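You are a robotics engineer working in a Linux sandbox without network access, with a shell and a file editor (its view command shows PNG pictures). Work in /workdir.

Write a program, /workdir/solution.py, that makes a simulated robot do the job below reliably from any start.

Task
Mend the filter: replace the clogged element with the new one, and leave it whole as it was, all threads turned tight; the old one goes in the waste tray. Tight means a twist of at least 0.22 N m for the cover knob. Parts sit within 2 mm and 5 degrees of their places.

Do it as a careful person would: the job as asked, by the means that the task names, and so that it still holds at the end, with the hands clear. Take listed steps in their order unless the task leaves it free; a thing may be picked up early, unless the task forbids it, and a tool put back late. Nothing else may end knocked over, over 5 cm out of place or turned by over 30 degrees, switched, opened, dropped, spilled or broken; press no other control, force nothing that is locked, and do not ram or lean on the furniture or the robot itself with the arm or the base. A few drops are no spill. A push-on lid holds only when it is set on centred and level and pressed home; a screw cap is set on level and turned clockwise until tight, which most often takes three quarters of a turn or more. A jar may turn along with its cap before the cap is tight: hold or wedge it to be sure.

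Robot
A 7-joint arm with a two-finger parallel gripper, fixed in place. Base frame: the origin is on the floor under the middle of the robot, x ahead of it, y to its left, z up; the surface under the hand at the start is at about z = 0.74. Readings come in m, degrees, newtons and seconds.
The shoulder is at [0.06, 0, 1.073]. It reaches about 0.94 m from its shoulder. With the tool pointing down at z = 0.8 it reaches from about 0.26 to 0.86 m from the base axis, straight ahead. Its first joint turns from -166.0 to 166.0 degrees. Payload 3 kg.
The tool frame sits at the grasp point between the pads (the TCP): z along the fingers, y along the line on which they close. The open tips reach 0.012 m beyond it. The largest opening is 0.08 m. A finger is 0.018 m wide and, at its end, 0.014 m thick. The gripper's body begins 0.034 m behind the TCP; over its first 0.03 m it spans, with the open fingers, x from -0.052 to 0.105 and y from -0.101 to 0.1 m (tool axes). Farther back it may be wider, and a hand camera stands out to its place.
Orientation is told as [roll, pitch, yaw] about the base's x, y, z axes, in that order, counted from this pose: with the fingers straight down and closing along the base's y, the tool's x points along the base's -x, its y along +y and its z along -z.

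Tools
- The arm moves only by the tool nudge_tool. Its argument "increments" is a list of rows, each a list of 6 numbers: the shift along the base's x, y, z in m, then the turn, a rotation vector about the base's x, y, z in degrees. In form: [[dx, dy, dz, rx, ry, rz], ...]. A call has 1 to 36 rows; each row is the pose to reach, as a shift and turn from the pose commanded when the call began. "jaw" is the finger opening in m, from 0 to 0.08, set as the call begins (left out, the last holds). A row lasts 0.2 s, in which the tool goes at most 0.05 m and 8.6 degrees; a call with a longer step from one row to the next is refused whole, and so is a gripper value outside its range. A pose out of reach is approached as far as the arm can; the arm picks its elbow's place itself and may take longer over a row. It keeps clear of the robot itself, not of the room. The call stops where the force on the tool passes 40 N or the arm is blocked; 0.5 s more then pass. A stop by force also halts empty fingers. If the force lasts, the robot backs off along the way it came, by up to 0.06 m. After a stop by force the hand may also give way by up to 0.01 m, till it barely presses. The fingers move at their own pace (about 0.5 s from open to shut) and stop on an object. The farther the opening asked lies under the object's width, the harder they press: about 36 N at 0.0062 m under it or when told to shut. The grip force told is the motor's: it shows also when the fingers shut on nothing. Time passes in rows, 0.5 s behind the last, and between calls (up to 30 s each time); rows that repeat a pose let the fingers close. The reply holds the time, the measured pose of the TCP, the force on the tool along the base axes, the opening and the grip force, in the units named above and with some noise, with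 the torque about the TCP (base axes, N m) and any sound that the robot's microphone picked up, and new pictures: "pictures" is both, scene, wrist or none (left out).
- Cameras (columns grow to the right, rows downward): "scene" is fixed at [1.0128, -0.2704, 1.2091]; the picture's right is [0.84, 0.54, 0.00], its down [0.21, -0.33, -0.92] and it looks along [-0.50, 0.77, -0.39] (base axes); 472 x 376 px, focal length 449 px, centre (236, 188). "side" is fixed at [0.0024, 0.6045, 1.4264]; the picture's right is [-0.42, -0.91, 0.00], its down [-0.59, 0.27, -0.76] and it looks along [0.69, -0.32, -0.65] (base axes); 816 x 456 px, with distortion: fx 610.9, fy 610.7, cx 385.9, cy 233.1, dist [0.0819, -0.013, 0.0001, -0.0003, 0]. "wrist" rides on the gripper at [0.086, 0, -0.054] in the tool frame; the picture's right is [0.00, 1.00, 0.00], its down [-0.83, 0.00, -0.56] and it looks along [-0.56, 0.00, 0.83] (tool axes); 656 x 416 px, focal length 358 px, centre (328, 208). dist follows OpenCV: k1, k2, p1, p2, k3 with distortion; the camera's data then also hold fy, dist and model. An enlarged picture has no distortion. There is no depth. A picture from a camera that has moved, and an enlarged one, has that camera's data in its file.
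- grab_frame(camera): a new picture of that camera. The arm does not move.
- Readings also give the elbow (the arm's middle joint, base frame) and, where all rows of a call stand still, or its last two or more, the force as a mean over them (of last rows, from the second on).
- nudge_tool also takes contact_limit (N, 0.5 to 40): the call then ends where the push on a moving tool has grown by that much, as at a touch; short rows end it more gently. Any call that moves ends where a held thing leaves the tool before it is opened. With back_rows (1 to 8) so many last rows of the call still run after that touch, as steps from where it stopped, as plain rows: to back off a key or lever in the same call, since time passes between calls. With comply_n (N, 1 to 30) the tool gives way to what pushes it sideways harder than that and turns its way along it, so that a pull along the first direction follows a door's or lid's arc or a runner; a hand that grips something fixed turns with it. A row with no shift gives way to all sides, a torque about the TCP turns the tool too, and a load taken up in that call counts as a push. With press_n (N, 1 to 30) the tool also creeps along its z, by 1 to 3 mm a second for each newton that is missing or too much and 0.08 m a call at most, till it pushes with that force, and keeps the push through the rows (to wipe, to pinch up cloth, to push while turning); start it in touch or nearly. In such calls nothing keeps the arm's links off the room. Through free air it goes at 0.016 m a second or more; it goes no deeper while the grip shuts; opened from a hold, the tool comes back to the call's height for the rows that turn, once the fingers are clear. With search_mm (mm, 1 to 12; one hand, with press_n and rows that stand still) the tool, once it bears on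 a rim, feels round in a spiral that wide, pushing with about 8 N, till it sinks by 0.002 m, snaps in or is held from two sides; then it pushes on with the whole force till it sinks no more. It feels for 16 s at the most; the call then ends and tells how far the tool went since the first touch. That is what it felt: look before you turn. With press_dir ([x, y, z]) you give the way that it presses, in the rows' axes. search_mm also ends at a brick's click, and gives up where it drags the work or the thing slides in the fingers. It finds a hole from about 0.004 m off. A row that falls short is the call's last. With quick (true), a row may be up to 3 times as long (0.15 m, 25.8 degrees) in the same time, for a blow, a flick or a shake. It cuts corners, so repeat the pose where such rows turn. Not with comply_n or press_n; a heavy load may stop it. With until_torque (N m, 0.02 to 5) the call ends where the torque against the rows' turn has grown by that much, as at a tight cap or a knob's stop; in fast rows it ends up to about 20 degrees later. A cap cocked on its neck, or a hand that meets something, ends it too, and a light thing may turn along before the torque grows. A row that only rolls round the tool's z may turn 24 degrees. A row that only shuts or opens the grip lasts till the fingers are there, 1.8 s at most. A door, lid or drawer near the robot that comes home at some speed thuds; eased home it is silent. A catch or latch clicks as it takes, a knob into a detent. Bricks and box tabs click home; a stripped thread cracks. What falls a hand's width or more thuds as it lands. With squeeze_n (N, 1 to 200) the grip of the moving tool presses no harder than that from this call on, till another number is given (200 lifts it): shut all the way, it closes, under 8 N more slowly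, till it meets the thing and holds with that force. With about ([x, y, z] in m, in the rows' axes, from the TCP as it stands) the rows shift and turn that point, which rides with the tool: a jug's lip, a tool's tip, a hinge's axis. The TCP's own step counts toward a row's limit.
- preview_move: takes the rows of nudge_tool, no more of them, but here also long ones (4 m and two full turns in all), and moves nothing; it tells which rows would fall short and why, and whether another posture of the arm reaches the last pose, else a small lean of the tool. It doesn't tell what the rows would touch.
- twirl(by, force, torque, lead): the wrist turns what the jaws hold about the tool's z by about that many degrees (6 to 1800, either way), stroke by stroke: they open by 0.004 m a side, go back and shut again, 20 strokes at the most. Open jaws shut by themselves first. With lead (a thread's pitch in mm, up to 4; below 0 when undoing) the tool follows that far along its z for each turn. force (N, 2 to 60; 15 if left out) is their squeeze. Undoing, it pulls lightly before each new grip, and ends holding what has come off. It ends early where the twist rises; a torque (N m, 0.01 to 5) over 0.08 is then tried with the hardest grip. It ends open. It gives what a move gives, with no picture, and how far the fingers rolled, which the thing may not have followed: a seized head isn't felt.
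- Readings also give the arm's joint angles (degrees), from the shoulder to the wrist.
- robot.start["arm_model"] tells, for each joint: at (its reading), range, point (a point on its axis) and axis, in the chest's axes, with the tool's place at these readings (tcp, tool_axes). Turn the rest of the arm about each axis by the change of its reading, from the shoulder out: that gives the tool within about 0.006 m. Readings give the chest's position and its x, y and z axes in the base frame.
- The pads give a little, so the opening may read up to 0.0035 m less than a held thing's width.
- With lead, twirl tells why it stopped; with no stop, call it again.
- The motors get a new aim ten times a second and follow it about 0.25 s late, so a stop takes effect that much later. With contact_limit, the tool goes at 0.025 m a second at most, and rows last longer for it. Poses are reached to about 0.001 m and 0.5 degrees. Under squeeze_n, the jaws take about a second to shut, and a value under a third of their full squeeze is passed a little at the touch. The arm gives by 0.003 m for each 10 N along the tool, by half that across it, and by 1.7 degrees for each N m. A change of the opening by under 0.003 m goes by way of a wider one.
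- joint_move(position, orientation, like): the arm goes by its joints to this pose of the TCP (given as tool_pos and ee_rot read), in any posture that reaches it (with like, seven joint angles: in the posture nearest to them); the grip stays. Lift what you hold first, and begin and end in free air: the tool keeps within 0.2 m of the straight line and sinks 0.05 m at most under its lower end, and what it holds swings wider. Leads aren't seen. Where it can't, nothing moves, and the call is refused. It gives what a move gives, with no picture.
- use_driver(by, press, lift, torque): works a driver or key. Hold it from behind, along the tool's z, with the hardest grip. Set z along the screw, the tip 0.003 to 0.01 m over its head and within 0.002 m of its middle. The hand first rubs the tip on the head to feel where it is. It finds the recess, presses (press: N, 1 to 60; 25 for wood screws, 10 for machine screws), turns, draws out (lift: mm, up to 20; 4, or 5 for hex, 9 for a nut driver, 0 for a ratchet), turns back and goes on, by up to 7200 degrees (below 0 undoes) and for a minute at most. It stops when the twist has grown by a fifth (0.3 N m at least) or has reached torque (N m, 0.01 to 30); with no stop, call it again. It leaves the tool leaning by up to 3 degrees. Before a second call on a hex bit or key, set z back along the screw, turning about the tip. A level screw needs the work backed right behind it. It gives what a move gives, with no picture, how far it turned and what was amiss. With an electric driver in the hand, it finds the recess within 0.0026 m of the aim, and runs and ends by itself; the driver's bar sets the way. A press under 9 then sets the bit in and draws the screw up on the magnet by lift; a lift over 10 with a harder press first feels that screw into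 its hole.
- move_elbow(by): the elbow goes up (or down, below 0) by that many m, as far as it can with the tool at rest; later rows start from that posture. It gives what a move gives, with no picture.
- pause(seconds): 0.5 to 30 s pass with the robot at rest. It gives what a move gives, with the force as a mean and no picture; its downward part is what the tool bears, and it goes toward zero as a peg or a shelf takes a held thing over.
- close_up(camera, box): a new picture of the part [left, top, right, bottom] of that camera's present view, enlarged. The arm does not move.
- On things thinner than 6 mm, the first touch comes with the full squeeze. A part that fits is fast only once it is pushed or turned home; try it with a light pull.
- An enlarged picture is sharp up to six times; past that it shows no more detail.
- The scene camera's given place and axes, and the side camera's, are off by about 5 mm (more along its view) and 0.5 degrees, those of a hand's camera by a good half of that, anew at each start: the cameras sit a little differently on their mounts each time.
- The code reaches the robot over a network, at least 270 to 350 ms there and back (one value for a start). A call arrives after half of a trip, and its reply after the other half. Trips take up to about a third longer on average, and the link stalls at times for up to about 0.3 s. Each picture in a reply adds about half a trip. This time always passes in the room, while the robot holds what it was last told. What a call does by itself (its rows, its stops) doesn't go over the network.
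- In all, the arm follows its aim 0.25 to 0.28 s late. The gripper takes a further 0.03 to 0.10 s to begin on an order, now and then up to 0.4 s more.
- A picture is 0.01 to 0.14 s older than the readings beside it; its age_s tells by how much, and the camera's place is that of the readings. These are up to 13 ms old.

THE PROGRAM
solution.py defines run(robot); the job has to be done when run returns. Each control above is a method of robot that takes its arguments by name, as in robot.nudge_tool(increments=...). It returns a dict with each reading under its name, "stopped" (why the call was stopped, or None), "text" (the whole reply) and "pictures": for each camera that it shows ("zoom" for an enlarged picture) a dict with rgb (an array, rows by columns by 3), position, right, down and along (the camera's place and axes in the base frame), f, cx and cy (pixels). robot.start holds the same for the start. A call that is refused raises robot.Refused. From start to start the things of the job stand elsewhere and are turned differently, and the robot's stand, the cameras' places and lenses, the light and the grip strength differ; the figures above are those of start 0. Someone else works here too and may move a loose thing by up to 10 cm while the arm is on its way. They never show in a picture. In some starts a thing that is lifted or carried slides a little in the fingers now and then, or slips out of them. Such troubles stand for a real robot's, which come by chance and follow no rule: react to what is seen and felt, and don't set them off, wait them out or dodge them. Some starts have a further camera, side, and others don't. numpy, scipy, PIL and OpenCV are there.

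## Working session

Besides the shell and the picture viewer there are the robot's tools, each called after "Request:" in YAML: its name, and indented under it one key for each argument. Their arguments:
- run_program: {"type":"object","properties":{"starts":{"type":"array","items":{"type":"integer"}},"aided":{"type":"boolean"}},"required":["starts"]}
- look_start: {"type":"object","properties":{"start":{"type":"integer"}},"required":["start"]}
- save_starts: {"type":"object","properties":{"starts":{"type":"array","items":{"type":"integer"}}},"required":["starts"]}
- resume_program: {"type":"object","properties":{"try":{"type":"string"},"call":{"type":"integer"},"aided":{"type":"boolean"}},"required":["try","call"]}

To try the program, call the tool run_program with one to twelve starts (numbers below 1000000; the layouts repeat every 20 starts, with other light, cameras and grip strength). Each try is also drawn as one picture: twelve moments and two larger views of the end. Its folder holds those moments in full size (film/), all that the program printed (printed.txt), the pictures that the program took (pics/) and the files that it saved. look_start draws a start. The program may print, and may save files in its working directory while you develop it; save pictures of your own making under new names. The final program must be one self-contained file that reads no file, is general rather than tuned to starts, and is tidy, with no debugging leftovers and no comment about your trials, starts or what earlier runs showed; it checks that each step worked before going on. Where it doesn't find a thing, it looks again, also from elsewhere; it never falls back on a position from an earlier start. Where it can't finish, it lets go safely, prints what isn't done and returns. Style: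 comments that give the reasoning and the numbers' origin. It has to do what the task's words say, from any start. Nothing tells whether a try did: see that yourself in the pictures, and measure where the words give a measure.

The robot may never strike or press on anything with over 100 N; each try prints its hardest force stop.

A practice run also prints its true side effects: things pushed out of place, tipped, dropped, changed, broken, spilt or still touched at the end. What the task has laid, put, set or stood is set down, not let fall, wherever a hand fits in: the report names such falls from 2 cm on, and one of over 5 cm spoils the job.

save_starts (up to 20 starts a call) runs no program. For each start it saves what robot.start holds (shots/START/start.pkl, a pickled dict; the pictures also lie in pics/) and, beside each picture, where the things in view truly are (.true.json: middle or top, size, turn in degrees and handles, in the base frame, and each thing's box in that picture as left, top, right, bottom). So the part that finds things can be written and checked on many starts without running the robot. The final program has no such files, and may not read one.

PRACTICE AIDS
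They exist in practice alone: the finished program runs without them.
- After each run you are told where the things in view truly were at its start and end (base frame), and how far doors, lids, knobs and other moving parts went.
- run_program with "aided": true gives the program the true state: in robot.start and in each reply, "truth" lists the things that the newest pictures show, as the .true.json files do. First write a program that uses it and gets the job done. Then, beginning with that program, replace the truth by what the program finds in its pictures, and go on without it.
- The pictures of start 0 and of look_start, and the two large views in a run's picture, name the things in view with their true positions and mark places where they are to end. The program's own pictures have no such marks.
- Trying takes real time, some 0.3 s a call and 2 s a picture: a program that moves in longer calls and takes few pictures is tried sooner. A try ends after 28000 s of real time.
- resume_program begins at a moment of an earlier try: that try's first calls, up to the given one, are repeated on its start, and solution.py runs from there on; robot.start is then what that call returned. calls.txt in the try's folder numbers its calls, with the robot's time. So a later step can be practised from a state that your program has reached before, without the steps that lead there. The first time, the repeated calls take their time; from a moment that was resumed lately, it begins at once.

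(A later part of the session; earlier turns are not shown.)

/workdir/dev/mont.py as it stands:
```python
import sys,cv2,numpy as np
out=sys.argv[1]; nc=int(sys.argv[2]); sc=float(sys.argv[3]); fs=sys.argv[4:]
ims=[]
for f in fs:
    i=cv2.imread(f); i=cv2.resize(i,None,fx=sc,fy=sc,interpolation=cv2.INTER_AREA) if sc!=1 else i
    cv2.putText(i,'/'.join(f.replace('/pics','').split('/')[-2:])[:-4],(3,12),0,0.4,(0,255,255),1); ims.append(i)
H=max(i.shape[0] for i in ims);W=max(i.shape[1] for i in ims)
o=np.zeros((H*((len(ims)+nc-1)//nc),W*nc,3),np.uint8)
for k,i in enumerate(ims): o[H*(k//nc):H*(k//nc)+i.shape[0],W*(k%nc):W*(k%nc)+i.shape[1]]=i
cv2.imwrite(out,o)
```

View /tmp/a.png

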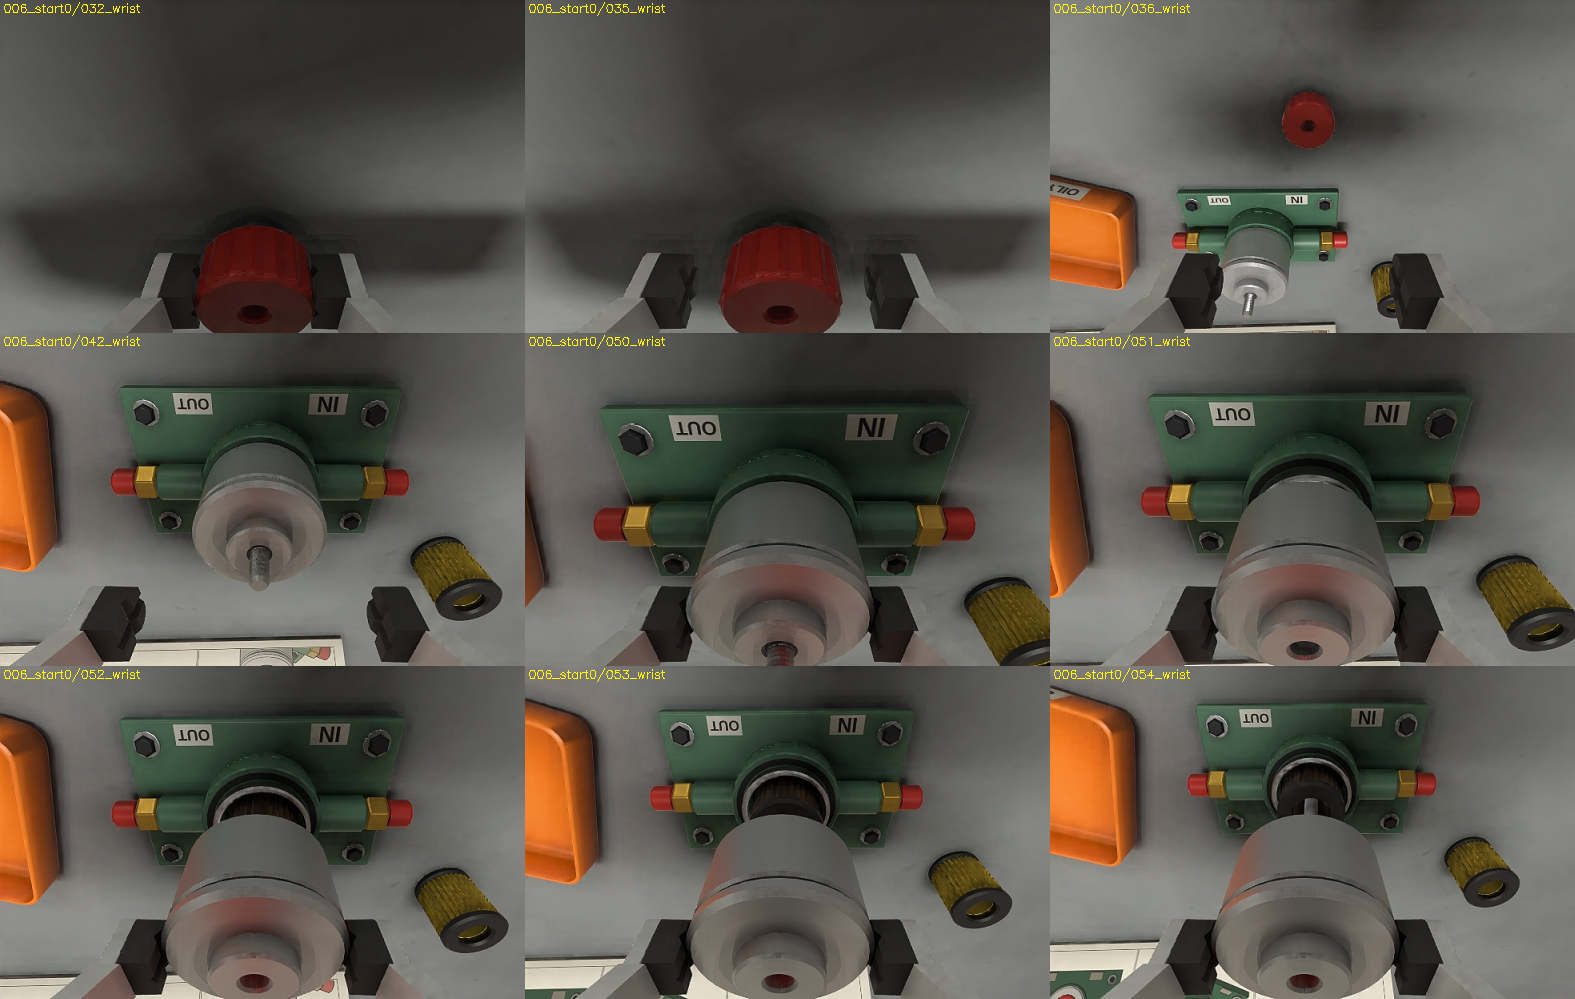

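```bash
cd /workdir; grep -h "stopped in row" runs/006_start0/printed.txt | cut -c150-; cat > dev/lib0.py <<'E'
import numpy as np, cv2, math
from scipy.spatial.transform import Rotation as Rot
class Arm:
    def __init__(s, robot):
        s.r=robot; s.last=robot.start; s.truth={}
        s.note(robot.start); s.sync()
    def sync(s):
        s.aim=s.p; s.aimR=s.R
    def note(s,r):
        if 'tool_pos' in r: s.last=r
        for t in r.get('truth',[]): s.truth[t['name']]=t
        return r
    @property
    def p(s): return np.array(s.last['tool_pos'])
    @property
    def R(s): return Rot.from_euler('xyz',s.last['ee_rot'],degrees=True)
    def log(s,tag,r):
        extra=[l for l in r['text'].split('\n') if not l.startswith(('clock','tool_pos','ee_rot','wrist_force','ft_torque','width','gripper_force','joint angles','elbow','chest','joints allow','stopped'))]
        print(tag,r['clock'],r['tool_pos'],r['ee_rot'],'F',r['wrist_force'],'w',r['width'],r['gripper_force'],'|',(r['stopped'] or '')[:200],extra or '')
    def call(s,name,tag='',**k):
        r=getattr(s.r,name)(**k); s.note(r)
        if 'tool_pos' in r: s.log(name[:5]+' '+tag,r)
        if name=='twirl' or r['stopped'] or 'out of reach' in r['text'] or 'press_n' in k or 'comply_n' in k: s.sync()
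        return r
    def go(s,p,yaw=None,step=0.04,hold=0,**k):
        d=np.array(p)-s.aim
        y0=s.aimR.as_euler('xyz',degrees=True)[2]
        dy=0 if yaw is None else (yaw-y0+180)%360-180
        j7=s.last['joint angles'][6]
        dy=min([dy,dy-360,dy+360],key=lambda x:abs(j7-x+45)) if abs(dy)>30 else dy
        n=int(max(1,math.ceil(np.linalg.norm(d)/step),math.ceil(abs(dy)/7.5)))
        n=min(n,36-hold)
        lev=(Rot.from_euler('z',y0,degrees=True)*s.aimR.inv()).as_rotvec() if yaw is not None else np.zeros(3)
        rows=[]
        for i in range(1,n+1):
            rr=Rot.from_euler('z',dy*i/n,degrees=True)*Rot.from_rotvec(lev*i/n)
            rows.append([float(x) for x in np.r_[d*i/n,rr.as_rotvec(degrees=True)]])
        rows+= [rows[-1]]*hold
        s.aim=np.array(p,float); s.aimR=rr*s.aimR
        return s.call('nudge_tool',tag='go %s'%np.round(p,4),increments=rows,**k)
    def sink(s,xy,zs,gain=0.7,**k):
        for z in zs:
            e=np.array(xy)-s.p[:2]
            r=s.go([*(s.aim[:2]+gain*e),z],step=0.004,**k)
            if r['stopped']: break
        return r
    def still(s,n=3,**k):
        return s.call('nudge_tool',tag='still %s'%k,increments=[[0]*6]*n,**k)
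    def show(s,*names):
        for n,t in s.truth.items():
            if not names or n in names: print('    ',[v for k,v in t.items() if k not in ('box',) and (k!='size' or not names)])
E
cat dev/lib0.py - > solution.py <<'E'
def run(robot):
    a=Arm(robot)
    c=np.array([0.5588,0.4172]); yaw=45
    n=np.array([np.cos(np.radians(yaw)),np.sin(np.radians(yaw))]); t=np.array([-n[1],n[0]])
    a.go([*c,0.93],yaw)
    k=c-0.13*n-0.06*t
    a.go([*k,0.93],yaw)
    a.go([*k,0.80],yaw)
    r=a.go([*k,0.775],yaw,contact_limit=3,step=0.003,pictures='wrist'); a.show('filter cover'); print(r['stopped'])
    a.still(4,jaw=0.08,pictures='wrist'); a.show('filter cover')
    a.go([*k,0.90],yaw,pictures='wrist'); a.show('filter cover')
    a.go([*c,0.90],yaw,jaw=0.065,pictures='wrist')
    a.call('close_up',camera='wrist',box=[228,80,428,260])
    a.sink(c,[0.86,0.84,0.82,0.808],contact_limit=5,pictures='wrist')
    a.still(6,jaw=0,squeeze_n=15,pictures='wrist'); a.show('clogged element')
    a.go([*a.aim[:2],0.85],step=0.004,pictures='wrist',contact_limit=15); a.show('clogged element')
    a.go([*a.aim[:2],0.93],step=0.01,pictures='wrist'); a.show('clogged element')
    tr=np.array([0.696,0.263])
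    a.go([*tr,0.93]); a.go([*tr,0.815],pictures='wrist'); a.go([*tr,0.78],contact_limit=3,step=0.003,pictures='wrist'); a.show('clogged element')
    a.still(4,jaw=0.06); a.go([*tr,0.93],pictures='wrist'); a.show('clogged element')
    a.go([*c,0.90],yaw,jaw=0.08,pictures='both')
    a.call('close_up',camera='wrist',box=[228,80,428,260])
    a.call('close_up',camera='scene',box=[195,175,275,265])
    a.call('close_up',camera='side',box=[280,255,400,385])
    e=np.array([0.515,0.569])
    a.go([*e,0.90],yaw,jaw=0.065)
    a.sink(e,[0.85,0.82,0.80,0.79],contact_limit=5)
    a.still(6,jaw=0,squeeze_n=15,pictures='wrist'); a.show('new element')
    a.go([*e,0.92]); a.go([*c,0.92],pictures='wrist'); a.show('new element')
    a.sink(c,[0.90,0.885,0.87,0.85,0.835,0.825,0.815,0.80,0.795],contact_limit=4,pictures='wrist'); a.show('new element')
E
```

```text
e tool changed by as much as was asked; the commanded pose now lies on the row's line, as far along as the tool got 
```

Request:
resume_program:
  try: "runs/006_start0"
  call: 42
  aided: true

```text
start 0: the program ran to its end; ended at 333 s after 40 calls; force stops 0; side effects: filter new is still touched; picture: runs/007_start0/film.png
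truly, at the start (base frame, m): new element middle [0.515, 0.569, 0.763], turned -135.0 degrees; filter cover middle [0.559, 0.417, 0.794], turned -45.0 degrees; cover knob middle [0.559, 0.417, 0.833], turned -45.0 degrees; waste tray inside top [0.696, 0.263, 0.744], turned -63.0 degrees
truly, at the end (base frame, m): new element middle [0.559, 0.417, 0.777], turned -135.0 degrees; filter cover middle [0.507, 0.283, 0.764], turned -45.0 degrees; cover knob middle [0.434, 0.361, 0.755], turned 136.0 degrees; clogged element middle [0.697, 0.262, 0.767], turned -39.0 degrees; waste tray inside top [0.696, 0.264, 0.744], turned -63.0 degrees; waste tray middle [0.696, 0.264, 0.755], turned -63.0 degrees; filter leaflet middle [0.854, 0.537, 0.873], turned -43.0 degrees
 [0.1, 0.2, 0.0] w 0.0598 0.0 |  
     ['clogged element', [0.697, 0.262, 0.767], -39.0, 0, [0.744, 0.79]]
nudge go [0.5588 0.4172 0.9   ] 298.0 [0.5568, 0.4164, 0.9] [-0.3, -0.1, 44.8] F [0.3, 0.1, 0.4] w 0.0797 0.1 |  
nudge go [0.515 0.569 0.9  ] 301.4 [0.5155, 0.5704, 0.8993] [-0.2, 0.4, 44.9] F [-0.2, -0.3, 0.2] w 0.0648 0.0 |  
nudge go [0.5147 0.568  0.85  ] 304.9 [0.5142, 0.5688, 0.8515] [0.0, 0.2, 45.0] F [0.4, 0.3, 1.2] w 0.0648 0.1 |  
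nudge go [0.5152 0.5682 0.82  ] 307.3 [0.5153, 0.5699, 0.8204] [0.0, 0.3, 45.0] F [0.5, -0.4, -0.2] w 0.0648 0.1 |  
nudge go [0.515  0.5675 0.8   ] 309.4 [0.5141, 0.5676, 0.801] [0.0, 0.3, 45.0] F [0.2, 0.0, -0.2] w 0.0648 0.0 |  
nudge go [0.5156 0.5685 0.79  ] 310.8 [0.5159, 0.569, 0.7915] [0.0, 0.3, 45.0] F [0.3, 1.0, 0.3] w 0.0648 0.1 |  
nudge still {'jaw': 0, 'squeeze_n': 15, 'pictures': 'wrist'} 314.3 [0.5159, 0.5689, 0.7913] [0.0, 0.3, 45.0] F [0.5, 0.0, 0.3] w 0.0393 14.3 |  ['mean force: [-0.09, 0.04, 0.0]']
     ['new element', [0.516, 0.569, 0.763], -135.0, 0, [0.74, 0.786]]
nudge go [0.515 0.569 0.92 ] 316.1 [0.513, 0.5706, 0.9205] [0.0, 0.4, 45.0] F [-0.4, -0.2, -1.2] w 0.0393 14.2 |  
nudge go [0.5588 0.4172 0.92  ] 317.7 [0.555, 0.4189, 0.9228] [0.1, 0.2, 45.0] F [0.1, 0.6, 0.5] w 0.0393 14.0 |  
     ['new element', [0.555, 0.419, 0.894], -135.0, 0, [0.871, 0.917]]
nudge go [0.5615 0.416  0.9   ] 319.9 [0.561, 0.418, 0.9004] [0.0, 0.2, 45.0] F [-0.3, 0.3, 0.2] w 0.0393 14.0 |  
nudge go [0.5599 0.4155 0.885 ] 321.7 [0.5601, 0.4167, 0.8852] [0.0, 0.3, 45.0] F [0.6, -0.2, -0.4] w 0.0393 14.1 |  
nudge go [0.559  0.4158 0.87  ] 323.5 [0.5596, 0.4172, 0.8699] [0.0, 0.3, 45.0] F [-0.7, 0.0, -0.5] w 0.0393 14.3 |  
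nudge go [0.5584 0.4158 0.85  ] 325.7 [0.5578, 0.4165, 0.8509] [0.0, 0.3, 45.0] F [0.4, -1.0, -0.4] w 0.0393 13.7 |  
nudge go [0.5591 0.4163 0.835 ] 327.6 [0.56, 0.4173, 0.8363] [0.0, 0.3, 45.0] F [-0.4, 0.6, 0.1] w 0.0393 13.9 |  
nudge go [0.5583 0.4162 0.825 ] 329.1 [0.5598, 0.4175, 0.8258] [0.0, 0.3, 45.0] F [-0.4, -0.3, 0.1] w 0.0393 13.7 |  
nudge go [0.5576 0.416  0.815 ] 330.7 [0.5578, 0.4166, 0.8161] [0.0, 0.3, 45.0] F [0.7, 0.5, -0.1] w 0.0393 13.9 |  
nudge go [0.5583 0.4164 0.8   ] 332.7 [0.5595, 0.418, 0.8051] [0.0, 0.3, 45.0] F [-0.7, -0.5, 0.5] w 0.0393 14.0 | stopped in row 4: the force on the tool changed by as much as was asked; the commanded pose now lies on the row's line, as far along as the tool got 
     ['new element', [0.559, 0.417, 0.777], -135.0, 0, [0.754, 0.8]]
```

```bash
cd /workdir; d=$(ls -d runs/* | tail -1); cat $d/printed.txt | cut -c1-200 | head -36;  python3 dev/mont.py /tmp/a.png 2 1 $(ls $d/pics/*zoom.png | tail -n 4 )
```

```text
nudge go [0.5588 0.4172 0.93  ] 254.4 [0.5591, 0.4153, 0.9319] [0.2, -0.3, 45.2] F [-0.6, -0.7, -0.5] w 0.059 21.5 |  
nudge go [0.5093 0.2828 0.93  ] 256.2 [0.5102, 0.2827, 0.9293] [0.2, -0.3, 45.2] F [-0.8, 0.4, -1.5] w 0.059 21.4 |  
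nudge go [0.5093 0.2828 0.8   ] 257.8 [0.5095, 0.2825, 0.8008] [0.2, -0.4, 45.2] F [-0.3, 0.1, -1.2] w 0.059 20.9 |  
nudge go [0.5093 0.2828 0.775 ] 260.5 [0.5081, 0.2832, 0.7807] [0.2, -0.3, 45.2] F [-0.9, -1.2, 1.2] w 0.059 21.4 | stopped in row 9: the force on the tool changed by as much as was asked; the command
     ['filter cover', [0.507, 0.283, 0.764], -45.0, 0, [0.74, 0.788]]
stopped in row 9: the force on the tool changed by as much as was asked; the commanded pose now lies on the row's line, as far along as the tool got
nudge still {'jaw': 0.08, 'pictures': 'wrist'} 262.5 [0.5081, 0.2832, 0.7808] [0.2, -0.3, 45.2] F [0.3, -0.9, -0.7] w 0.0802 0.1 |  ['mean force: [-0.03, -0.16, -0.08]']
     ['filter cover', [0.507, 0.283, 0.764], -45.0, 0, [0.74, 0.788]]
nudge go [0.5093 0.2828 0.9   ] 264.2 [0.5089, 0.2843, 0.8994] [-0.3, 0.0, 44.8] F [0.4, 0.2, 0.0] w 0.0802 0.1 |  
     ['filter cover', [0.507, 0.283, 0.764], -45.0, 0, [0.74, 0.788]]
nudge go [0.5588 0.4172 0.9   ] 266.7 [0.5596, 0.4165, 0.9008] [0.1, -0.1, 44.7] F [-0.6, -0.1, -0.2] w 0.0647 0.1 |  
nudge go [0.5582 0.4177 0.86  ] 270.4 [0.5589, 0.4172, 0.8591] [0.1, -0.1, 44.7] F [-0.3, -0.8, 0.4] w 0.0647 0.0 |  
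nudge go [0.5582 0.4177 0.84  ] 272.6 [0.5586, 0.4177, 0.8393] [0.1, -0.1, 44.7] F [1.2, 0.3, -0.4] w 0.0647 0.0 |  
nudge go [0.5583 0.4173 0.82  ] 274.8 [0.559, 0.4169, 0.8193] [0.1, -0.1, 44.7] F [0.2, 0.5, 0.6] w 0.0647 0.0 |  
nudge go [0.5582 0.4176 0.808 ] 276.7 [0.559, 0.4167, 0.808] [0.1, -0.1, 44.7] F [-0.5, 0.9, -0.9] w 0.0647 0.0 |  
nudge still {'jaw': 0, 'squeeze_n': 15, 'pictures': 'wrist'} 280.2 [0.5589, 0.4167, 0.8081] [0.1, -0.1, 44.7] F [-0.3, 0.8, -0.1] w 0.039 13.7 |  ['mean force: [-0.03, 0.03, -0.12]']
     ['clogged element', [0.559, 0.417, 0.777], -45.0, 0, [0.754, 0.8]]
nudge go [0.5582 0.4176 0.85  ] 283.5 [0.5576, 0.4169, 0.8491] [0.1, -0.1, 44.7] F [-0.3, -0.3, -0.1] w 0.039 13.7 |  
     ['clogged element', [0.558, 0.417, 0.818], -45.0, 0, [0.795, 0.841]]
nudge go [0.5582 0.4176 0.93  ] 286.3 [0.5577, 0.4167, 0.9299] [0.1, -0.1, 44.7] F [0.4, 0.1, -0.7] w 0.039 13.6 |  
     ['clogged element', [0.558, 0.417, 0.899], -45.0, 0, [0.876, 0.922]]
nudge go [0.696 0.263 0.93 ] 288.5 [0.6972, 0.2636, 0.9267] [0.0, -0.1, 45.0] F [0.2, -0.9, -1.3] w 0.039 13.6 |  
nudge go [0.696 0.263 0.815] 289.9 [0.697, 0.2624, 0.8143] [-0.2, -0.2, 44.9] F [-0.2, -0.1, 0.6] w 0.0388 12.7 |  
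nudge go [0.696 0.263 0.78 ] 292.3 [0.6965, 0.262, 0.7991] [-0.1, -0.1, 44.9] F [0.2, -0.2, 0.6] w 0.0388 13.6 | stopped in row 7: the force on the tool changed by as much as was asked; the commanded 
     ['clogged element', [0.697, 0.262, 0.767], -39.0, 0, [0.744, 0.79]]
nudge still {'jaw': 0.06} 294.1 [0.6966, 0.262, 0.7992] [-0.1, -0.1, 44.9] F [0.0, 0.3, 0.4] w 0.0598 0.1 |  ['mean force: [0.16, 0.23, 0.09]']
nudge go [0.696 0.263 0.93 ] 295.8 [0.6953, 0.2624, 0.9285] [-0.1, -0.1, 44.9] F [0.1, 0.2, 0.0] w 0.0598 0.0 |  
     ['clogged element', [0.697, 0.262, 0.767], -39.0, 0, [0.744, 0.79]]
nudge go [0.5588 0.4172 0.9   ] 298.0 [0.5568, 0.4164, 0.9] [-0.3, -0.1, 44.8] F [0.3, 0.1, 0.4] w 0.0797 0.1 |  
nudge go [0.515 0.569 0.9  ] 301.4 [0.5155, 0.5704, 0.8993] [-0.2, 0.4, 44.9] F [-0.2, -0.3, 0.2] w 0.0648 0.0 |  
nudge go [0.5147 0.568  0.85  ] 304.9 [0.5142, 0.5688, 0.8515] [0.0, 0.2, 45.0] F [0.4, 0.3, 1.2] w 0.0648 0.1 |  
nudge go [0.5152 0.5682 0.82  ] 307.3 [0.5153, 0.5699, 0.8204] [0.0, 0.3, 45.0] F [0.5, -0.4, -0.2] w 0.0648 0.1 |  
nudge go [0.515  0.5675 0.8   ] 309.4 [0.5141, 0.5676, 0.801] [0.0, 0.3, 45.0] F [0.2, 0.0, -0.2] w 0.0648 0.0 |  
nudge go [0.5156 0.5685 0.79  ] 310.8 [0.5159, 0.569, 0.7915] [0.0, 0.3, 45.0] F [0.3, 1.0, 0.3] w 0.0648 0.1 |  
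nudge still {'jaw': 0, 'squeeze_n': 15, 'pictures': 'wrist'} 314.3 [0.5159, 0.5689, 0.7913] [0.0, 0.3, 45.0] F [0.5, 0.0, 0.3] w 0.0393 14.3 |  ['mean force: [-0.09, 0.04, 0.0]']
     ['new element', [0.516, 0.569, 0.763], -135.0, 0, [0.74, 0.786]]
```

View /tmp/a.png

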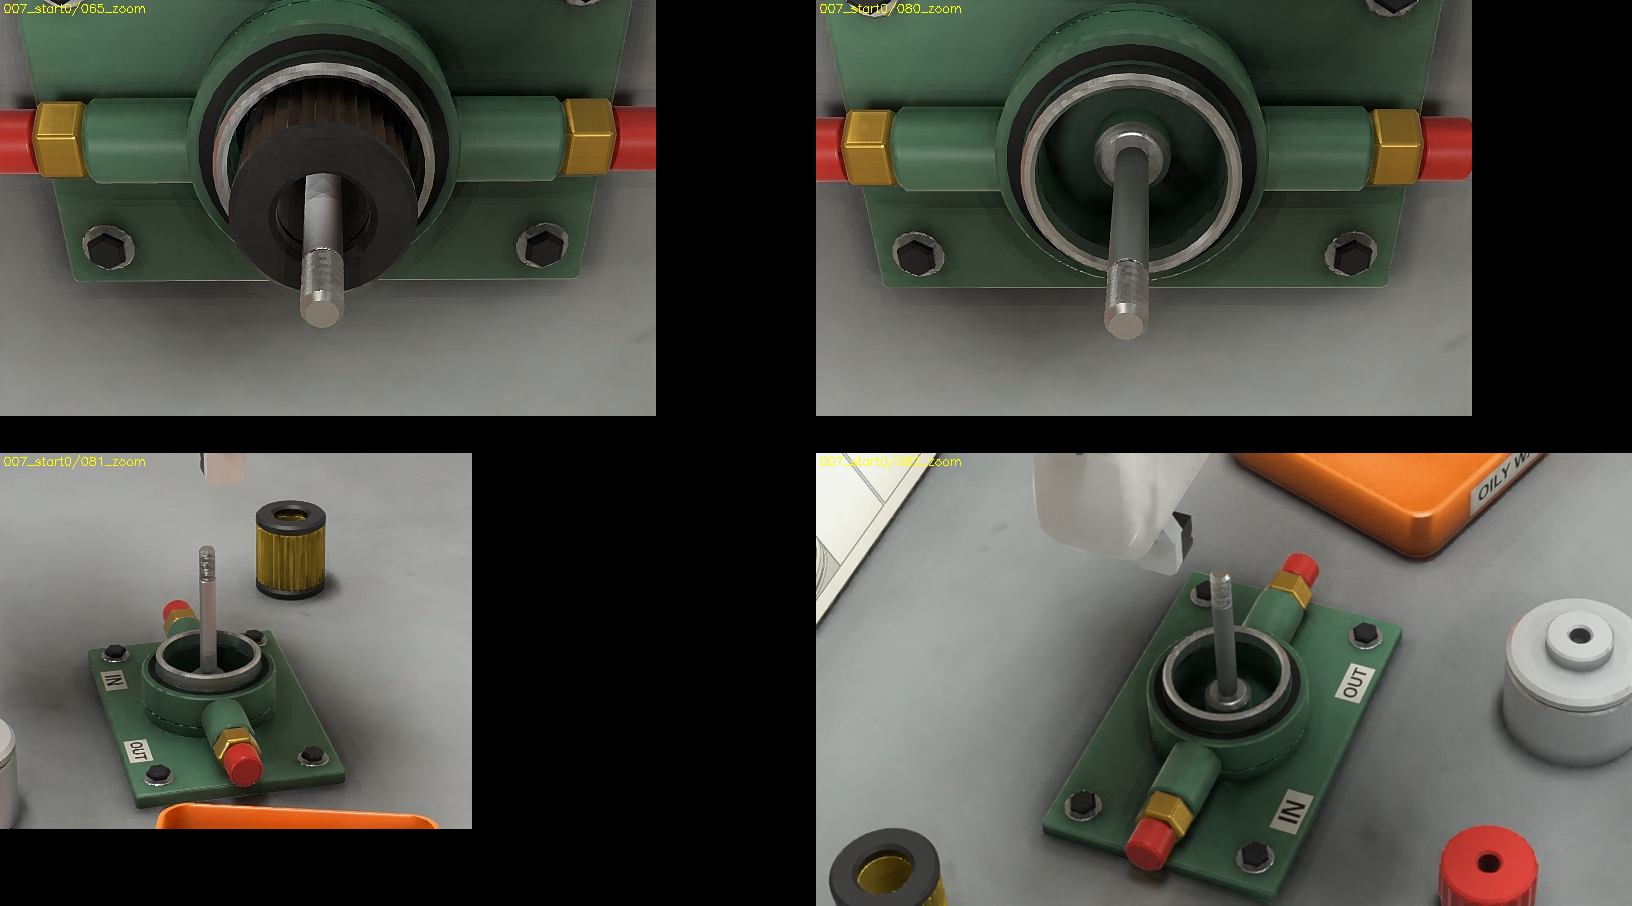

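```bash
cd /workdir; tail -1 runs/007_start0/calls.txt; cat dev/lib0.py - > solution.py <<'E'
def run(robot):
    a=Arm(robot)
    c=np.array([0.5588,0.4172]); yaw=45
    a.still(3,jaw=0.06)
    a.go([*c,0.785],contact_limit=2,step=0.0007)
    a.still(3)
    a.go([*c,0.90],step=0.01,jaw=0.08)
    k=np.array([0.507,0.283])
    a.go([*k,0.90],yaw,pictures='wrist')
    a.sink(k,[0.84,0.81,0.79,0.778],contact_limit=5)
    a.still(6,jaw=0,squeeze_n=25,pictures='wrist'); a.show('filter cover')
    a.go([*k,0.90]); a.go([*c,0.90],pictures='wrist'); a.show('filter cover')
    a.sink(c,[0.885,0.87,0.86,0.85,0.84,0.83,0.82,0.81,0.80],contact_limit=5); a.show('filter cover')
    a.still(3,press_n=8); a.show('filter cover')
    a.still(3,jaw=0.08,pictures='wrist'); a.show('filter cover')
    a.go([*c,0.90],step=0.01)
    k=np.array([0.434,0.361])
    a.go([*k,0.90],yaw,pictures='wrist',jaw=0.06)
    a.sink(k,[0.82,0.79,0.775,0.763],contact_limit=5)
    a.still(6,jaw=0,squeeze_n=25,pictures='wrist'); a.show('cover knob')
    a.go([*k,0.90]); a.go([*c,0.90],pictures='wrist'); a.show('cover knob')
    a.sink(c,[0.885,0.87,0.86,0.85,0.84],contact_limit=3,pictures='wrist'); a.show('cover knob')
    a.still(3,press_n=4,pictures='wrist'); a.show('cover knob')
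    for i in range(5):
        r=a.call('twirl',by=1800,force=20,lead=1.25,torque=0.4)
        a.still(2,pictures='wrist'); a.show('cover knob')
        if r['stopped']: break
    print(r['text'])
E
```

```text
82 332.7 s nudge_tool
```

Request:
resume_program:
  try: "runs/007_start0"
  call: 82
  aided: true

```text
start 0: the program ran to its end; ended at 597 s after 38 calls; force stops 0; side effects: none; picture: runs/008_start0/film.png
truly, at the start (base frame, m): new element middle [0.515, 0.569, 0.763], turned -135.0 degrees; filter cover middle [0.559, 0.417, 0.794], turned -45.0 degrees; cover knob middle [0.559, 0.417, 0.833], turned -45.0 degrees; waste tray inside top [0.696, 0.263, 0.744], turned -63.0 degrees
truly, at the end (base frame, m): new element middle [0.515, 0.569, 0.763], turned -135.0 degrees; filter cover middle [0.52, 0.276, 0.769], turned -138.0 degrees; cover knob middle [0.559, 0.417, 0.833], turned 7.0 degrees; clogged element middle [0.559, 0.417, 0.777], turned -45.0 degrees; waste tray inside top [0.696, 0.263, 0.744], turned -63.0 degrees; waste tray middle [0.696, 0.263, 0.755], turned -63.0 degrees; filter leaflet middle [0.854, 0.537, 0.873], turned -43.0 degrees
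 go [0.5575 0.4166 0.87  ] 402.6 [0.5585, 0.4168, 0.8643] [0.0, 0.2, 44.9] F [1.2, 0.5, -0.4] w 0.0356 21.7 |  
nudge go [0.5577 0.4169 0.86  ] 404.2 [0.5587, 0.4166, 0.8557] [0.0, 0.2, 44.9] F [-0.4, -0.1, -0.1] w 0.0356 21.6 |  
nudge go [0.5578 0.4173 0.85  ] 405.8 [0.5585, 0.4182, 0.8517] [0.0, 0.2, 44.9] F [-0.1, 0.3, -0.3] w 0.0356 21.7 | stopped in row 3: the force on the tool changed by as much as was asked; the commanded pose now lies on the row's line, as far along as the tool got 
     ['cover knob', [0.558, 0.417, 0.848], 136.0, 0, [0.832, 0.863]]
nudge still {'press_n': 4, 'pictures': 'wrist'} 407.4 [0.5587, 0.4179, 0.8462] [0.0, 0.2, 44.9] F [0.5, -0.2, -0.8] w 0.0356 21.9 |  ['mean force: [0.5, 0.01, 0.17]']
     ['cover knob', [0.558, 0.417, 0.842], 136.0, 0, [0.827, 0.857]]
twirl  473.6 [0.5587, 0.4174, 0.8438] [0.6, 0.6, -86.0] F [0.4, 0.3, 0.6] w 0.0548 0.0 |  ['mean force: [0.03, 0.03, -0.19]', 'fingers rolled: 1030.0', 'strokes: 7']
nudge still {'pictures': 'wrist'} 474.9 [0.5587, 0.4174, 0.8438] [0.6, 0.6, -86.0] F [0.5, -0.7, 0.0] w 0.0548 0.0 |  ['mean force: [-0.1, 0.08, 0.15]']
     ['cover knob', [0.559, 0.417, 0.837], -176.0, 0, [0.822, 0.852]]
twirl  538.8 [0.5585, 0.4173, 0.8406] [-0.2, 0.0, -86.6] F [-0.2, 0.4, 0.4] w 0.0547 0.1 |  ['mean force: [0.1, -0.03, 0.04]', 'fingers rolled: 900.0', 'strokes: 6']
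nudge still {'pictures': 'wrist'} 540.0 [0.5585, 0.4173, 0.8406] [-0.2, 0.0, -86.6] F [0.4, 0.8, 0.5] w 0.0547 0.1 |  ['mean force: [0.0, -0.13, 0.22]']
     ['cover knob', [0.559, 0.417, 0.834], 4.0, 0, [0.819, 0.849]]
twirl  595.1 [0.5588, 0.417, 0.8401] [0.0, -0.7, 65.6] F [0.1, 0.0, -0.8] w 0.0544 0.0 | the twist at the wrist rose to the torque asked for ['mean force: [0.41, 0.52, -0.24]', 'fingers rolled: 362.0', 'strokes: 6']
nudge still {'pictures': 'wrist'} 596.4 [0.5588, 0.417, 0.8401] [0.0, -0.7, 65.6] F [0.4, -0.1, 0.2] w 0.0544 0.1 |  ['mean force: [0.29, -0.06, 0.06]']
     ['cover knob', [0.559, 0.417, 0.833], 7.0, 0, [0.818, 0.848]]
clock: 595.1
tool_pos: [0.5588, 0.417, 0.8401]
ee_rot: [0.0, -0.7, 65.6]
wrist_force: [0.1, 0.0, -0.8]
mean force: [0.41, 0.52, -0.24]
ft_torque: [0.01, 0.0, -0.01]
width: 0.0544
gripper_force: 0.0
joint angles: [24.8, 36.1, 16.2, 104.4, -14.1, 40.8, -16.9]
elbow: [0.2805, 0.1249, 1.2826]
chest position: [-0.0, 0.0001, 1.0731]
chest axes: [[1.0, 0.0, 0.0], [0.0, 1.0, 0.0], [0.0, 0.0, 1.0]]
fingers rolled: 362.0
strokes: 6
stopped: the twist at the wrist rose to the torque asked for
```

```bash
cd /workdir; d=$(ls -d runs/* | tail -1); cat $d/printed.txt | cut -c1-170 | head -42
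```

```text
nudge still {'jaw': 0.06} 337.2 [0.5615, 0.4187, 0.9046] [-0.1, 0.0, 44.9] F [-0.8, -0.2, -0.2] w 0.0602 0.1 |  ['mean force: [0.28, 0.19, -0.01]']
nudge go [0.5588 0.4172 0.785 ] 344.9 [0.5578, 0.4165, 0.7999] [-0.1, 0.0, 44.9] F [0.3, 0.4, 1.0] w 0.0602 0.0 | stopped in row 34: the force on the tool changed by as m
nudge still {} 346.3 [0.5584, 0.4157, 0.7999] [-0.1, 0.0, 44.9] F [0.5, -0.2, -1.5] w 0.0602 0.0 |  ['mean force: [-0.1, 0.13, -0.07]']
nudge go [0.5588 0.4172 0.9   ] 349.3 [0.5582, 0.4151, 0.9022] [-0.1, 0.0, 44.9] F [0.9, -0.1, 0.2] w 0.0799 0.1 |  
nudge go [0.507 0.283 0.9  ] 351.0 [0.5071, 0.2841, 0.8994] [0.0, -0.2, 45.0] F [-0.3, 0.0, 0.1] w 0.0799 0.0 |  
nudge go [0.5069 0.2822 0.84  ] 355.2 [0.507, 0.2817, 0.8399] [-0.1, 0.1, 44.9] F [0.4, 0.7, 0.4] w 0.0799 0.1 |  
nudge go [0.5069 0.2831 0.81  ] 357.6 [0.5069, 0.283, 0.8104] [-0.1, 0.0, 44.9] F [-0.1, -0.6, 0.7] w 0.0799 0.1 |  
nudge go [0.507  0.2831 0.79  ] 358.9 [0.5067, 0.2822, 0.8091] [-0.1, 0.1, 44.9] F [-0.3, -0.7, 0.4] w 0.0799 0.0 | stopped in row 2: the force on the tool changed by as 
nudge still {'jaw': 0, 'squeeze_n': 25, 'pictures': 'wrist'} 363.2 [0.5069, 0.2824, 0.8106] [0.0, -0.2, 45.4] F [-0.4, -0.3, 3.9] w 0.0 21.1 |  ['mean force: [-0.23, -0.0
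     ['filter cover', [0.52, 0.276, 0.769], -138.0, 90, [0.734, 0.804]]
nudge go [0.507 0.283 0.9  ] 364.8 [0.5059, 0.2836, 0.9013] [0.1, -0.2, 45.3] F [-0.3, 0.9, 0.7] w 0.0 21.9 |  
nudge go [0.5588 0.4172 0.9   ] 366.4 [0.5598, 0.418, 0.9016] [0.0, 0.2, 45.2] F [0.3, 0.5, 0.5] w 0.0 22.2 |  
     ['filter cover', [0.52, 0.276, 0.769], -138.0, 90, [0.734, 0.804]]
nudge go [0.5581 0.4166 0.885 ] 368.2 [0.5592, 0.4163, 0.8849] [0.1, 0.0, 45.3] F [-0.8, 0.7, 0.5] w 0.0 21.3 |  
nudge go [0.5578 0.4173 0.87  ] 369.8 [0.559, 0.4179, 0.8709] [0.1, 0.0, 45.3] F [-1.1, -0.2, 0.8] w 0.0 21.1 |  
nudge go [0.5577 0.4168 0.86  ] 371.2 [0.5576, 0.4168, 0.8619] [0.1, 0.0, 45.3] F [0.1, -0.3, -0.4] w 0.0 21.4 |  
nudge go [0.5585 0.4171 0.85  ] 372.7 [0.5591, 0.4166, 0.8512] [0.1, 0.0, 45.3] F [-0.3, 0.2, -0.3] w 0.0 21.7 |  
nudge go [0.5583 0.4175 0.84  ] 374.2 [0.5577, 0.4168, 0.8463] [0.1, 0.0, 45.3] F [-1.1, -0.8, 0.9] w 0.0 21.7 | stopped in row 3: the force on the tool changed by as muc
     ['filter cover', [0.52, 0.276, 0.769], -138.0, 90, [0.734, 0.804]]
nudge still {'press_n': 8} 375.7 [0.5578, 0.4167, 0.8463] [0.0, -0.1, 45.3] F [-3.8, -2.2, 8.0] w 0.0 22.2 |  ['mean force: [-2.8, -2.14, 7.38]']
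     ['filter cover', [0.52, 0.276, 0.769], -138.0, 90, [0.734, 0.804]]
nudge still {'jaw': 0.08, 'pictures': 'wrist'} 377.9 [0.5577, 0.4167, 0.8463] [0.1, 0.0, 45.3] F [0.4, -1.3, -1.0] w 0.0798 0.0 |  ['mean force: [-0.04, -0.01, 0.16]']
     ['filter cover', [0.52, 0.276, 0.769], -138.0, 90, [0.734, 0.804]]
nudge go [0.5588 0.4172 0.9   ] 380.1 [0.5585, 0.4171, 0.8967] [0.1, 0.0, 45.3] F [-1.1, 0.1, -0.4] w 0.0798 0.0 |  
nudge go [0.434 0.361 0.9  ] 381.8 [0.4327, 0.3604, 0.8957] [0.1, -0.1, 44.9] F [0.6, -0.1, 0.6] w 0.0602 0.1 |  
nudge go [0.4349 0.3614 0.82  ] 387.0 [0.4361, 0.3632, 0.8165] [0.2, 0.2, 44.9] F [0.3, -0.3, -0.3] w 0.0602 0.0 |  
nudge go [0.4334 0.3599 0.79  ] 389.4 [0.434, 0.3599, 0.7849] [0.2, 0.2, 44.9] F [0.2, 0.2, -0.3] w 0.0602 0.1 |  
nudge go [0.4334 0.3606 0.775 ] 391.1 [0.4328, 0.3598, 0.7704] [0.1, 0.2, 44.9] F [-0.4, 0.6, -0.2] w 0.0602 0.1 |  
nudge go [0.4343 0.3615 0.763 ] 392.8 [0.4352, 0.362, 0.7593] [0.1, 0.1, 44.9] F [-1.6, 0.5, 2.1] w 0.0602 0.2 |  
nudge still {'jaw': 0, 'squeeze_n': 25, 'pictures': 'wrist'} 395.6 [0.4351, 0.3618, 0.759] [0.0, 0.2, 44.9] F [0.0, -0.3, -0.1] w 0.0356 21.2 |  ['mean force: [-0.02, 0.1
     ['cover knob', [0.434, 0.361, 0.755], 136.0, 0, [0.74, 0.77]]
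nudge go [0.434 0.361 0.9  ] 397.4 [0.4352, 0.3617, 0.8965] [0.0, 0.3, 44.9] F [0.3, 0.5, 0.6] w 0.0356 21.7 |  
nudge go [0.5588 0.4172 0.9   ] 399.0 [0.5608, 0.4185, 0.8949] [0.0, 0.2, 44.9] F [-0.3, 0.5, 1.0] w 0.0356 21.1 |  
     ['cover knob', [0.56, 0.418, 0.891], 136.0, 0, [0.876, 0.906]]
nudge go [0.5574 0.4163 0.885 ] 400.8 [0.5587, 0.4167, 0.8807] [-0.1, 0.2, 44.9] F [0.1, 0.0, -0.9] w 0.0356 21.6 |  
nudge go [0.5575 0.4166 0.87  ] 402.6 [0.5585, 0.4168, 0.8643] [0.0, 0.2, 44.9] F [1.2, 0.5, -0.4] w 0.0356 21.7 |  
nudge go [0.5577 0.4169 0.86  ] 404.2 [0.5587, 0.4166, 0.8557] [0.0, 0.2, 44.9] F [-0.4, -0.1, -0.1] w 0.0356 21.6 |  
nudge go [0.5578 0.4173 0.85  ] 405.8 [0.5585, 0.4182, 0.8517] [0.0, 0.2, 44.9] F [-0.1, 0.3, -0.3] w 0.0356 21.7 | stopped in row 3: the force on the tool changed by as 
     ['cover knob', [0.558, 0.417, 0.848], 136.0, 0, [0.832, 0.863]]
nudge still {'press_n': 4, 'pictures': 'wrist'} 407.4 [0.5587, 0.4179, 0.8462] [0.0, 0.2, 44.9] F [0.5, -0.2, -0.8] w 0.0356 21.9 |  ['mean force: [0.5, 0.01, 0.17]']
     ['cover knob', [0.558, 0.417, 0.842], 136.0, 0, [0.827, 0.857]]
twirl  473.6 [0.5587, 0.4174, 0.8438] [0.6, 0.6, -86.0] F [0.4, 0.3, 0.6] w 0.0548 0.0 |  ['mean force: [0.03, 0.03, -0.19]', 'fingers rolled: 1030.0', 'strokes: 7']
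```

```bash
cd /workdir; paste <(cut -d' ' -f1,2,4 runs/006_start0/calls.txt) <(cut -d' ' -f1,2,4 runs/007_start0/calls.txt) <(cut -d' ' -f1,2,4 runs/008_start0/calls.txt) | sed -n '14,84p' | awk 'NR%3==0'; ls runs/008_start0/film
```

```text
16 203.1 nudge_tool	16 203.1 nudge_tool	16 203.1 nudge_tool
19 214.2 nudge_tool	19 214.2 nudge_tool	19 214.2 nudge_tool
22 220.2 nudge_tool	22 220.2 nudge_tool	22 220.2 nudge_tool
25 225.5 nudge_tool	25 225.2 nudge_tool	25 225.2 nudge_tool
28 229.4 nudge_tool	28 229.1 nudge_tool	28 229.1 nudge_tool
31 233.3 nudge_tool	31 233.0 nudge_tool	31 233.0 nudge_tool
34 236.8 nudge_tool	34 236.1 nudge_tool	34 236.1 nudge_tool
37 241.2 nudge_tool	37 240.7 nudge_tool	37 240.7 nudge_tool
40 248.6 nudge_tool	40 248.1 nudge_tool	40 248.1 nudge_tool
	43 254.4 nudge_tool	43 254.4 nudge_tool
	46 260.5 nudge_tool	46 259.7 nudge_tool
	49 266.7 nudge_tool	49 265.6 nudge_tool
	52 272.6 nudge_tool	52 271.2 nudge_tool
	55 280.2 nudge_tool	55 280.4 nudge_tool
	58 288.5 nudge_tool	58 288.3 nudge_tool
	61 294.1 nudge_tool	61 295.3 nudge_tool
	64 298.6 close_up	64 299.8 close_up
	67 301.4 nudge_tool	67 302.6 nudge_tool
	70 309.4 nudge_tool	70 310.6 nudge_tool
	73 316.1 nudge_tool	73 318.7 nudge_tool
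	76 321.7 nudge_tool	76 324.4 nudge_tool
	79 327.6 nudge_tool	79 330.2 nudge_tool
	82 332.7 nudge_tool	82 335.2 nudge_tool
00_250s.png
01_266s.png
02_280s.png
03_295s.png
04_312s.png
05_330s.png
06_368s.png
07_390s.png
08_474s.png
09_539s.png
10_595s.png
11_597s.png
```

View /workdir/runs/008_start0/film.png

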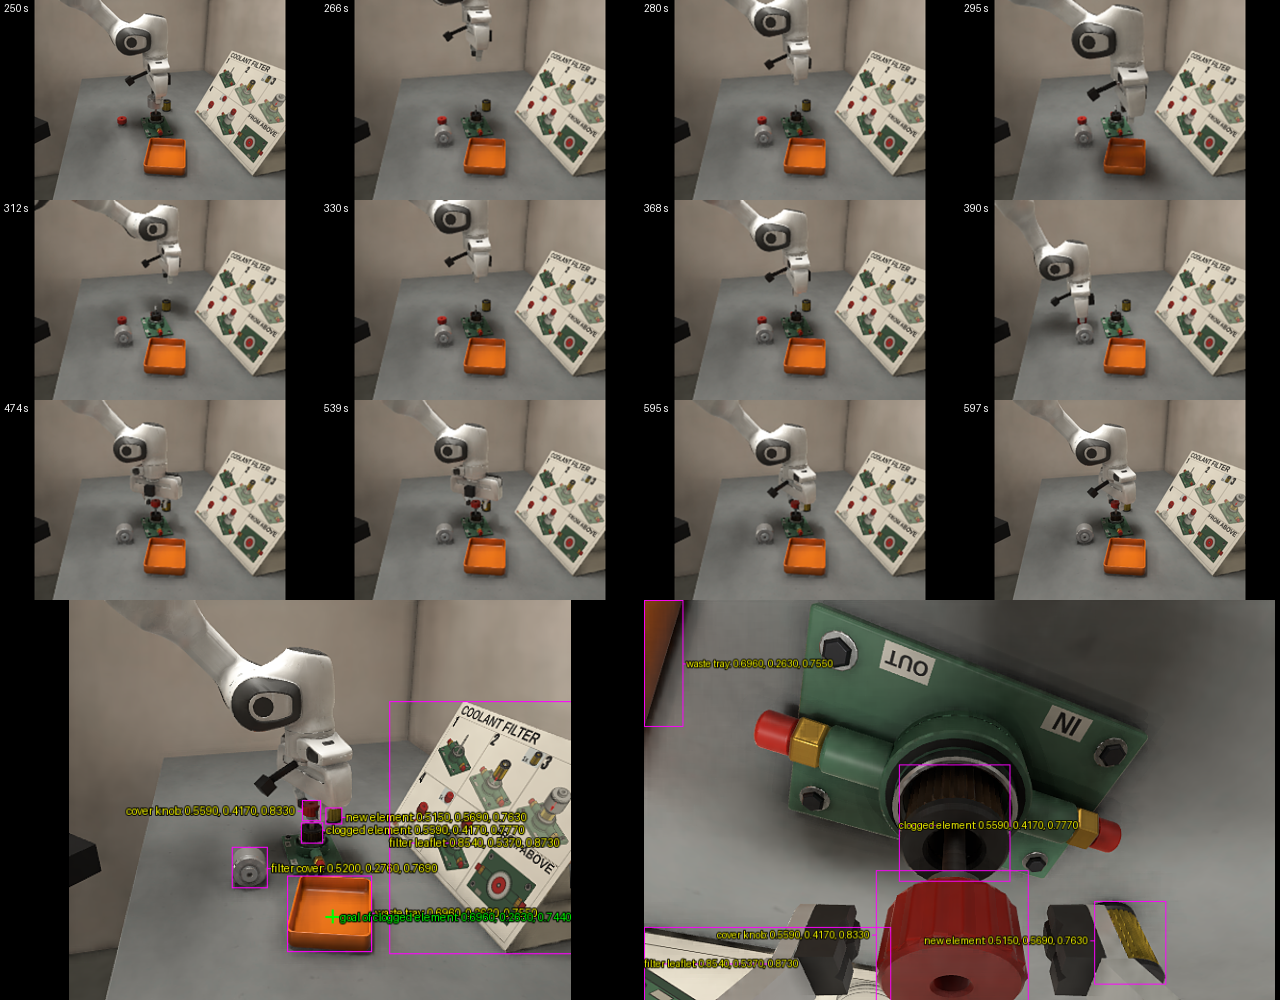

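```bash
cd /workdir; cat dev/lib0.py - > solution.py <<'E'
def run(robot):
    a=Arm(robot); a.log=lambda tag,r: print(tag,r['clock'],r['tool_pos'],r['width'],r['stopped'],[l for l in r['text'].split('\n') if 'sound' in l or 'hear' in l]) if (r['stopped'] and 'changed by' not in r['stopped']) or 'sound' in r['text'] else None
    c=np.array(a.truth['cover knob']['centre'][:2]); yaw=a.truth['cover knob']['yaw']+90
    n=np.array([np.cos(np.radians(yaw)),np.sin(np.radians(yaw))]); t=np.array([-n[1],n[0]])
    e0=np.array(a.truth['new element']['centre'][:2])
    a.go([*e0,1.0],yaw)
    for i in range(6):
        e=np.array(a.truth['new element']['centre'][:2])
        a.go([*e,0.88],yaw,jaw=0.075,pictures='wrist')
        el=a.truth['new element']
        if np.linalg.norm(np.array(el['centre'][:2])-e)>0.003 or el['tilt']>5:
            print('moved',i,a.last['clock'],e,el)
            if el['tilt']>5: return
            e=np.array(el['centre'][:2]); a.go([*e,0.88],yaw)
        a.go([*e,0.78],step=0.02,pictures='wrist'); el=a.truth['new element']
        if np.linalg.norm(np.array(el['centre'][:2])-e)>0.003: print('moved late',i,e,el); a.go([*e,0.88]); continue
        a.still(4,jaw=0,squeeze_n=[25,200][int(abs(robot.start['tool_pos'][0])*1e4)%2])
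        out=[a.last['gripper_force']]
        k=e0-0.1*n+0.1*t if i%2==0 else e0
        for p in ([*e,0.88],[*k,0.88],[*k,0.79]):
            r=a.go(p,step=0.02,pictures='wrist'); el=a.truth['new element']
            out.append((np.round((np.array(el['centre'])-a.p)*1000).astype(int).tolist(),el['tilt']))
            if r['stopped']: break
        if not r['stopped']: a.go([*k,0.77],step=0.003,contact_limit=3)
        print(i,a.last['clock'],out)
        a.still(3,jaw=0.075); a.go([*a.p[:2],0.9],pictures='both')
        if r['stopped']: print(a.truth['new element'])
E
```

```text
(no output)
```

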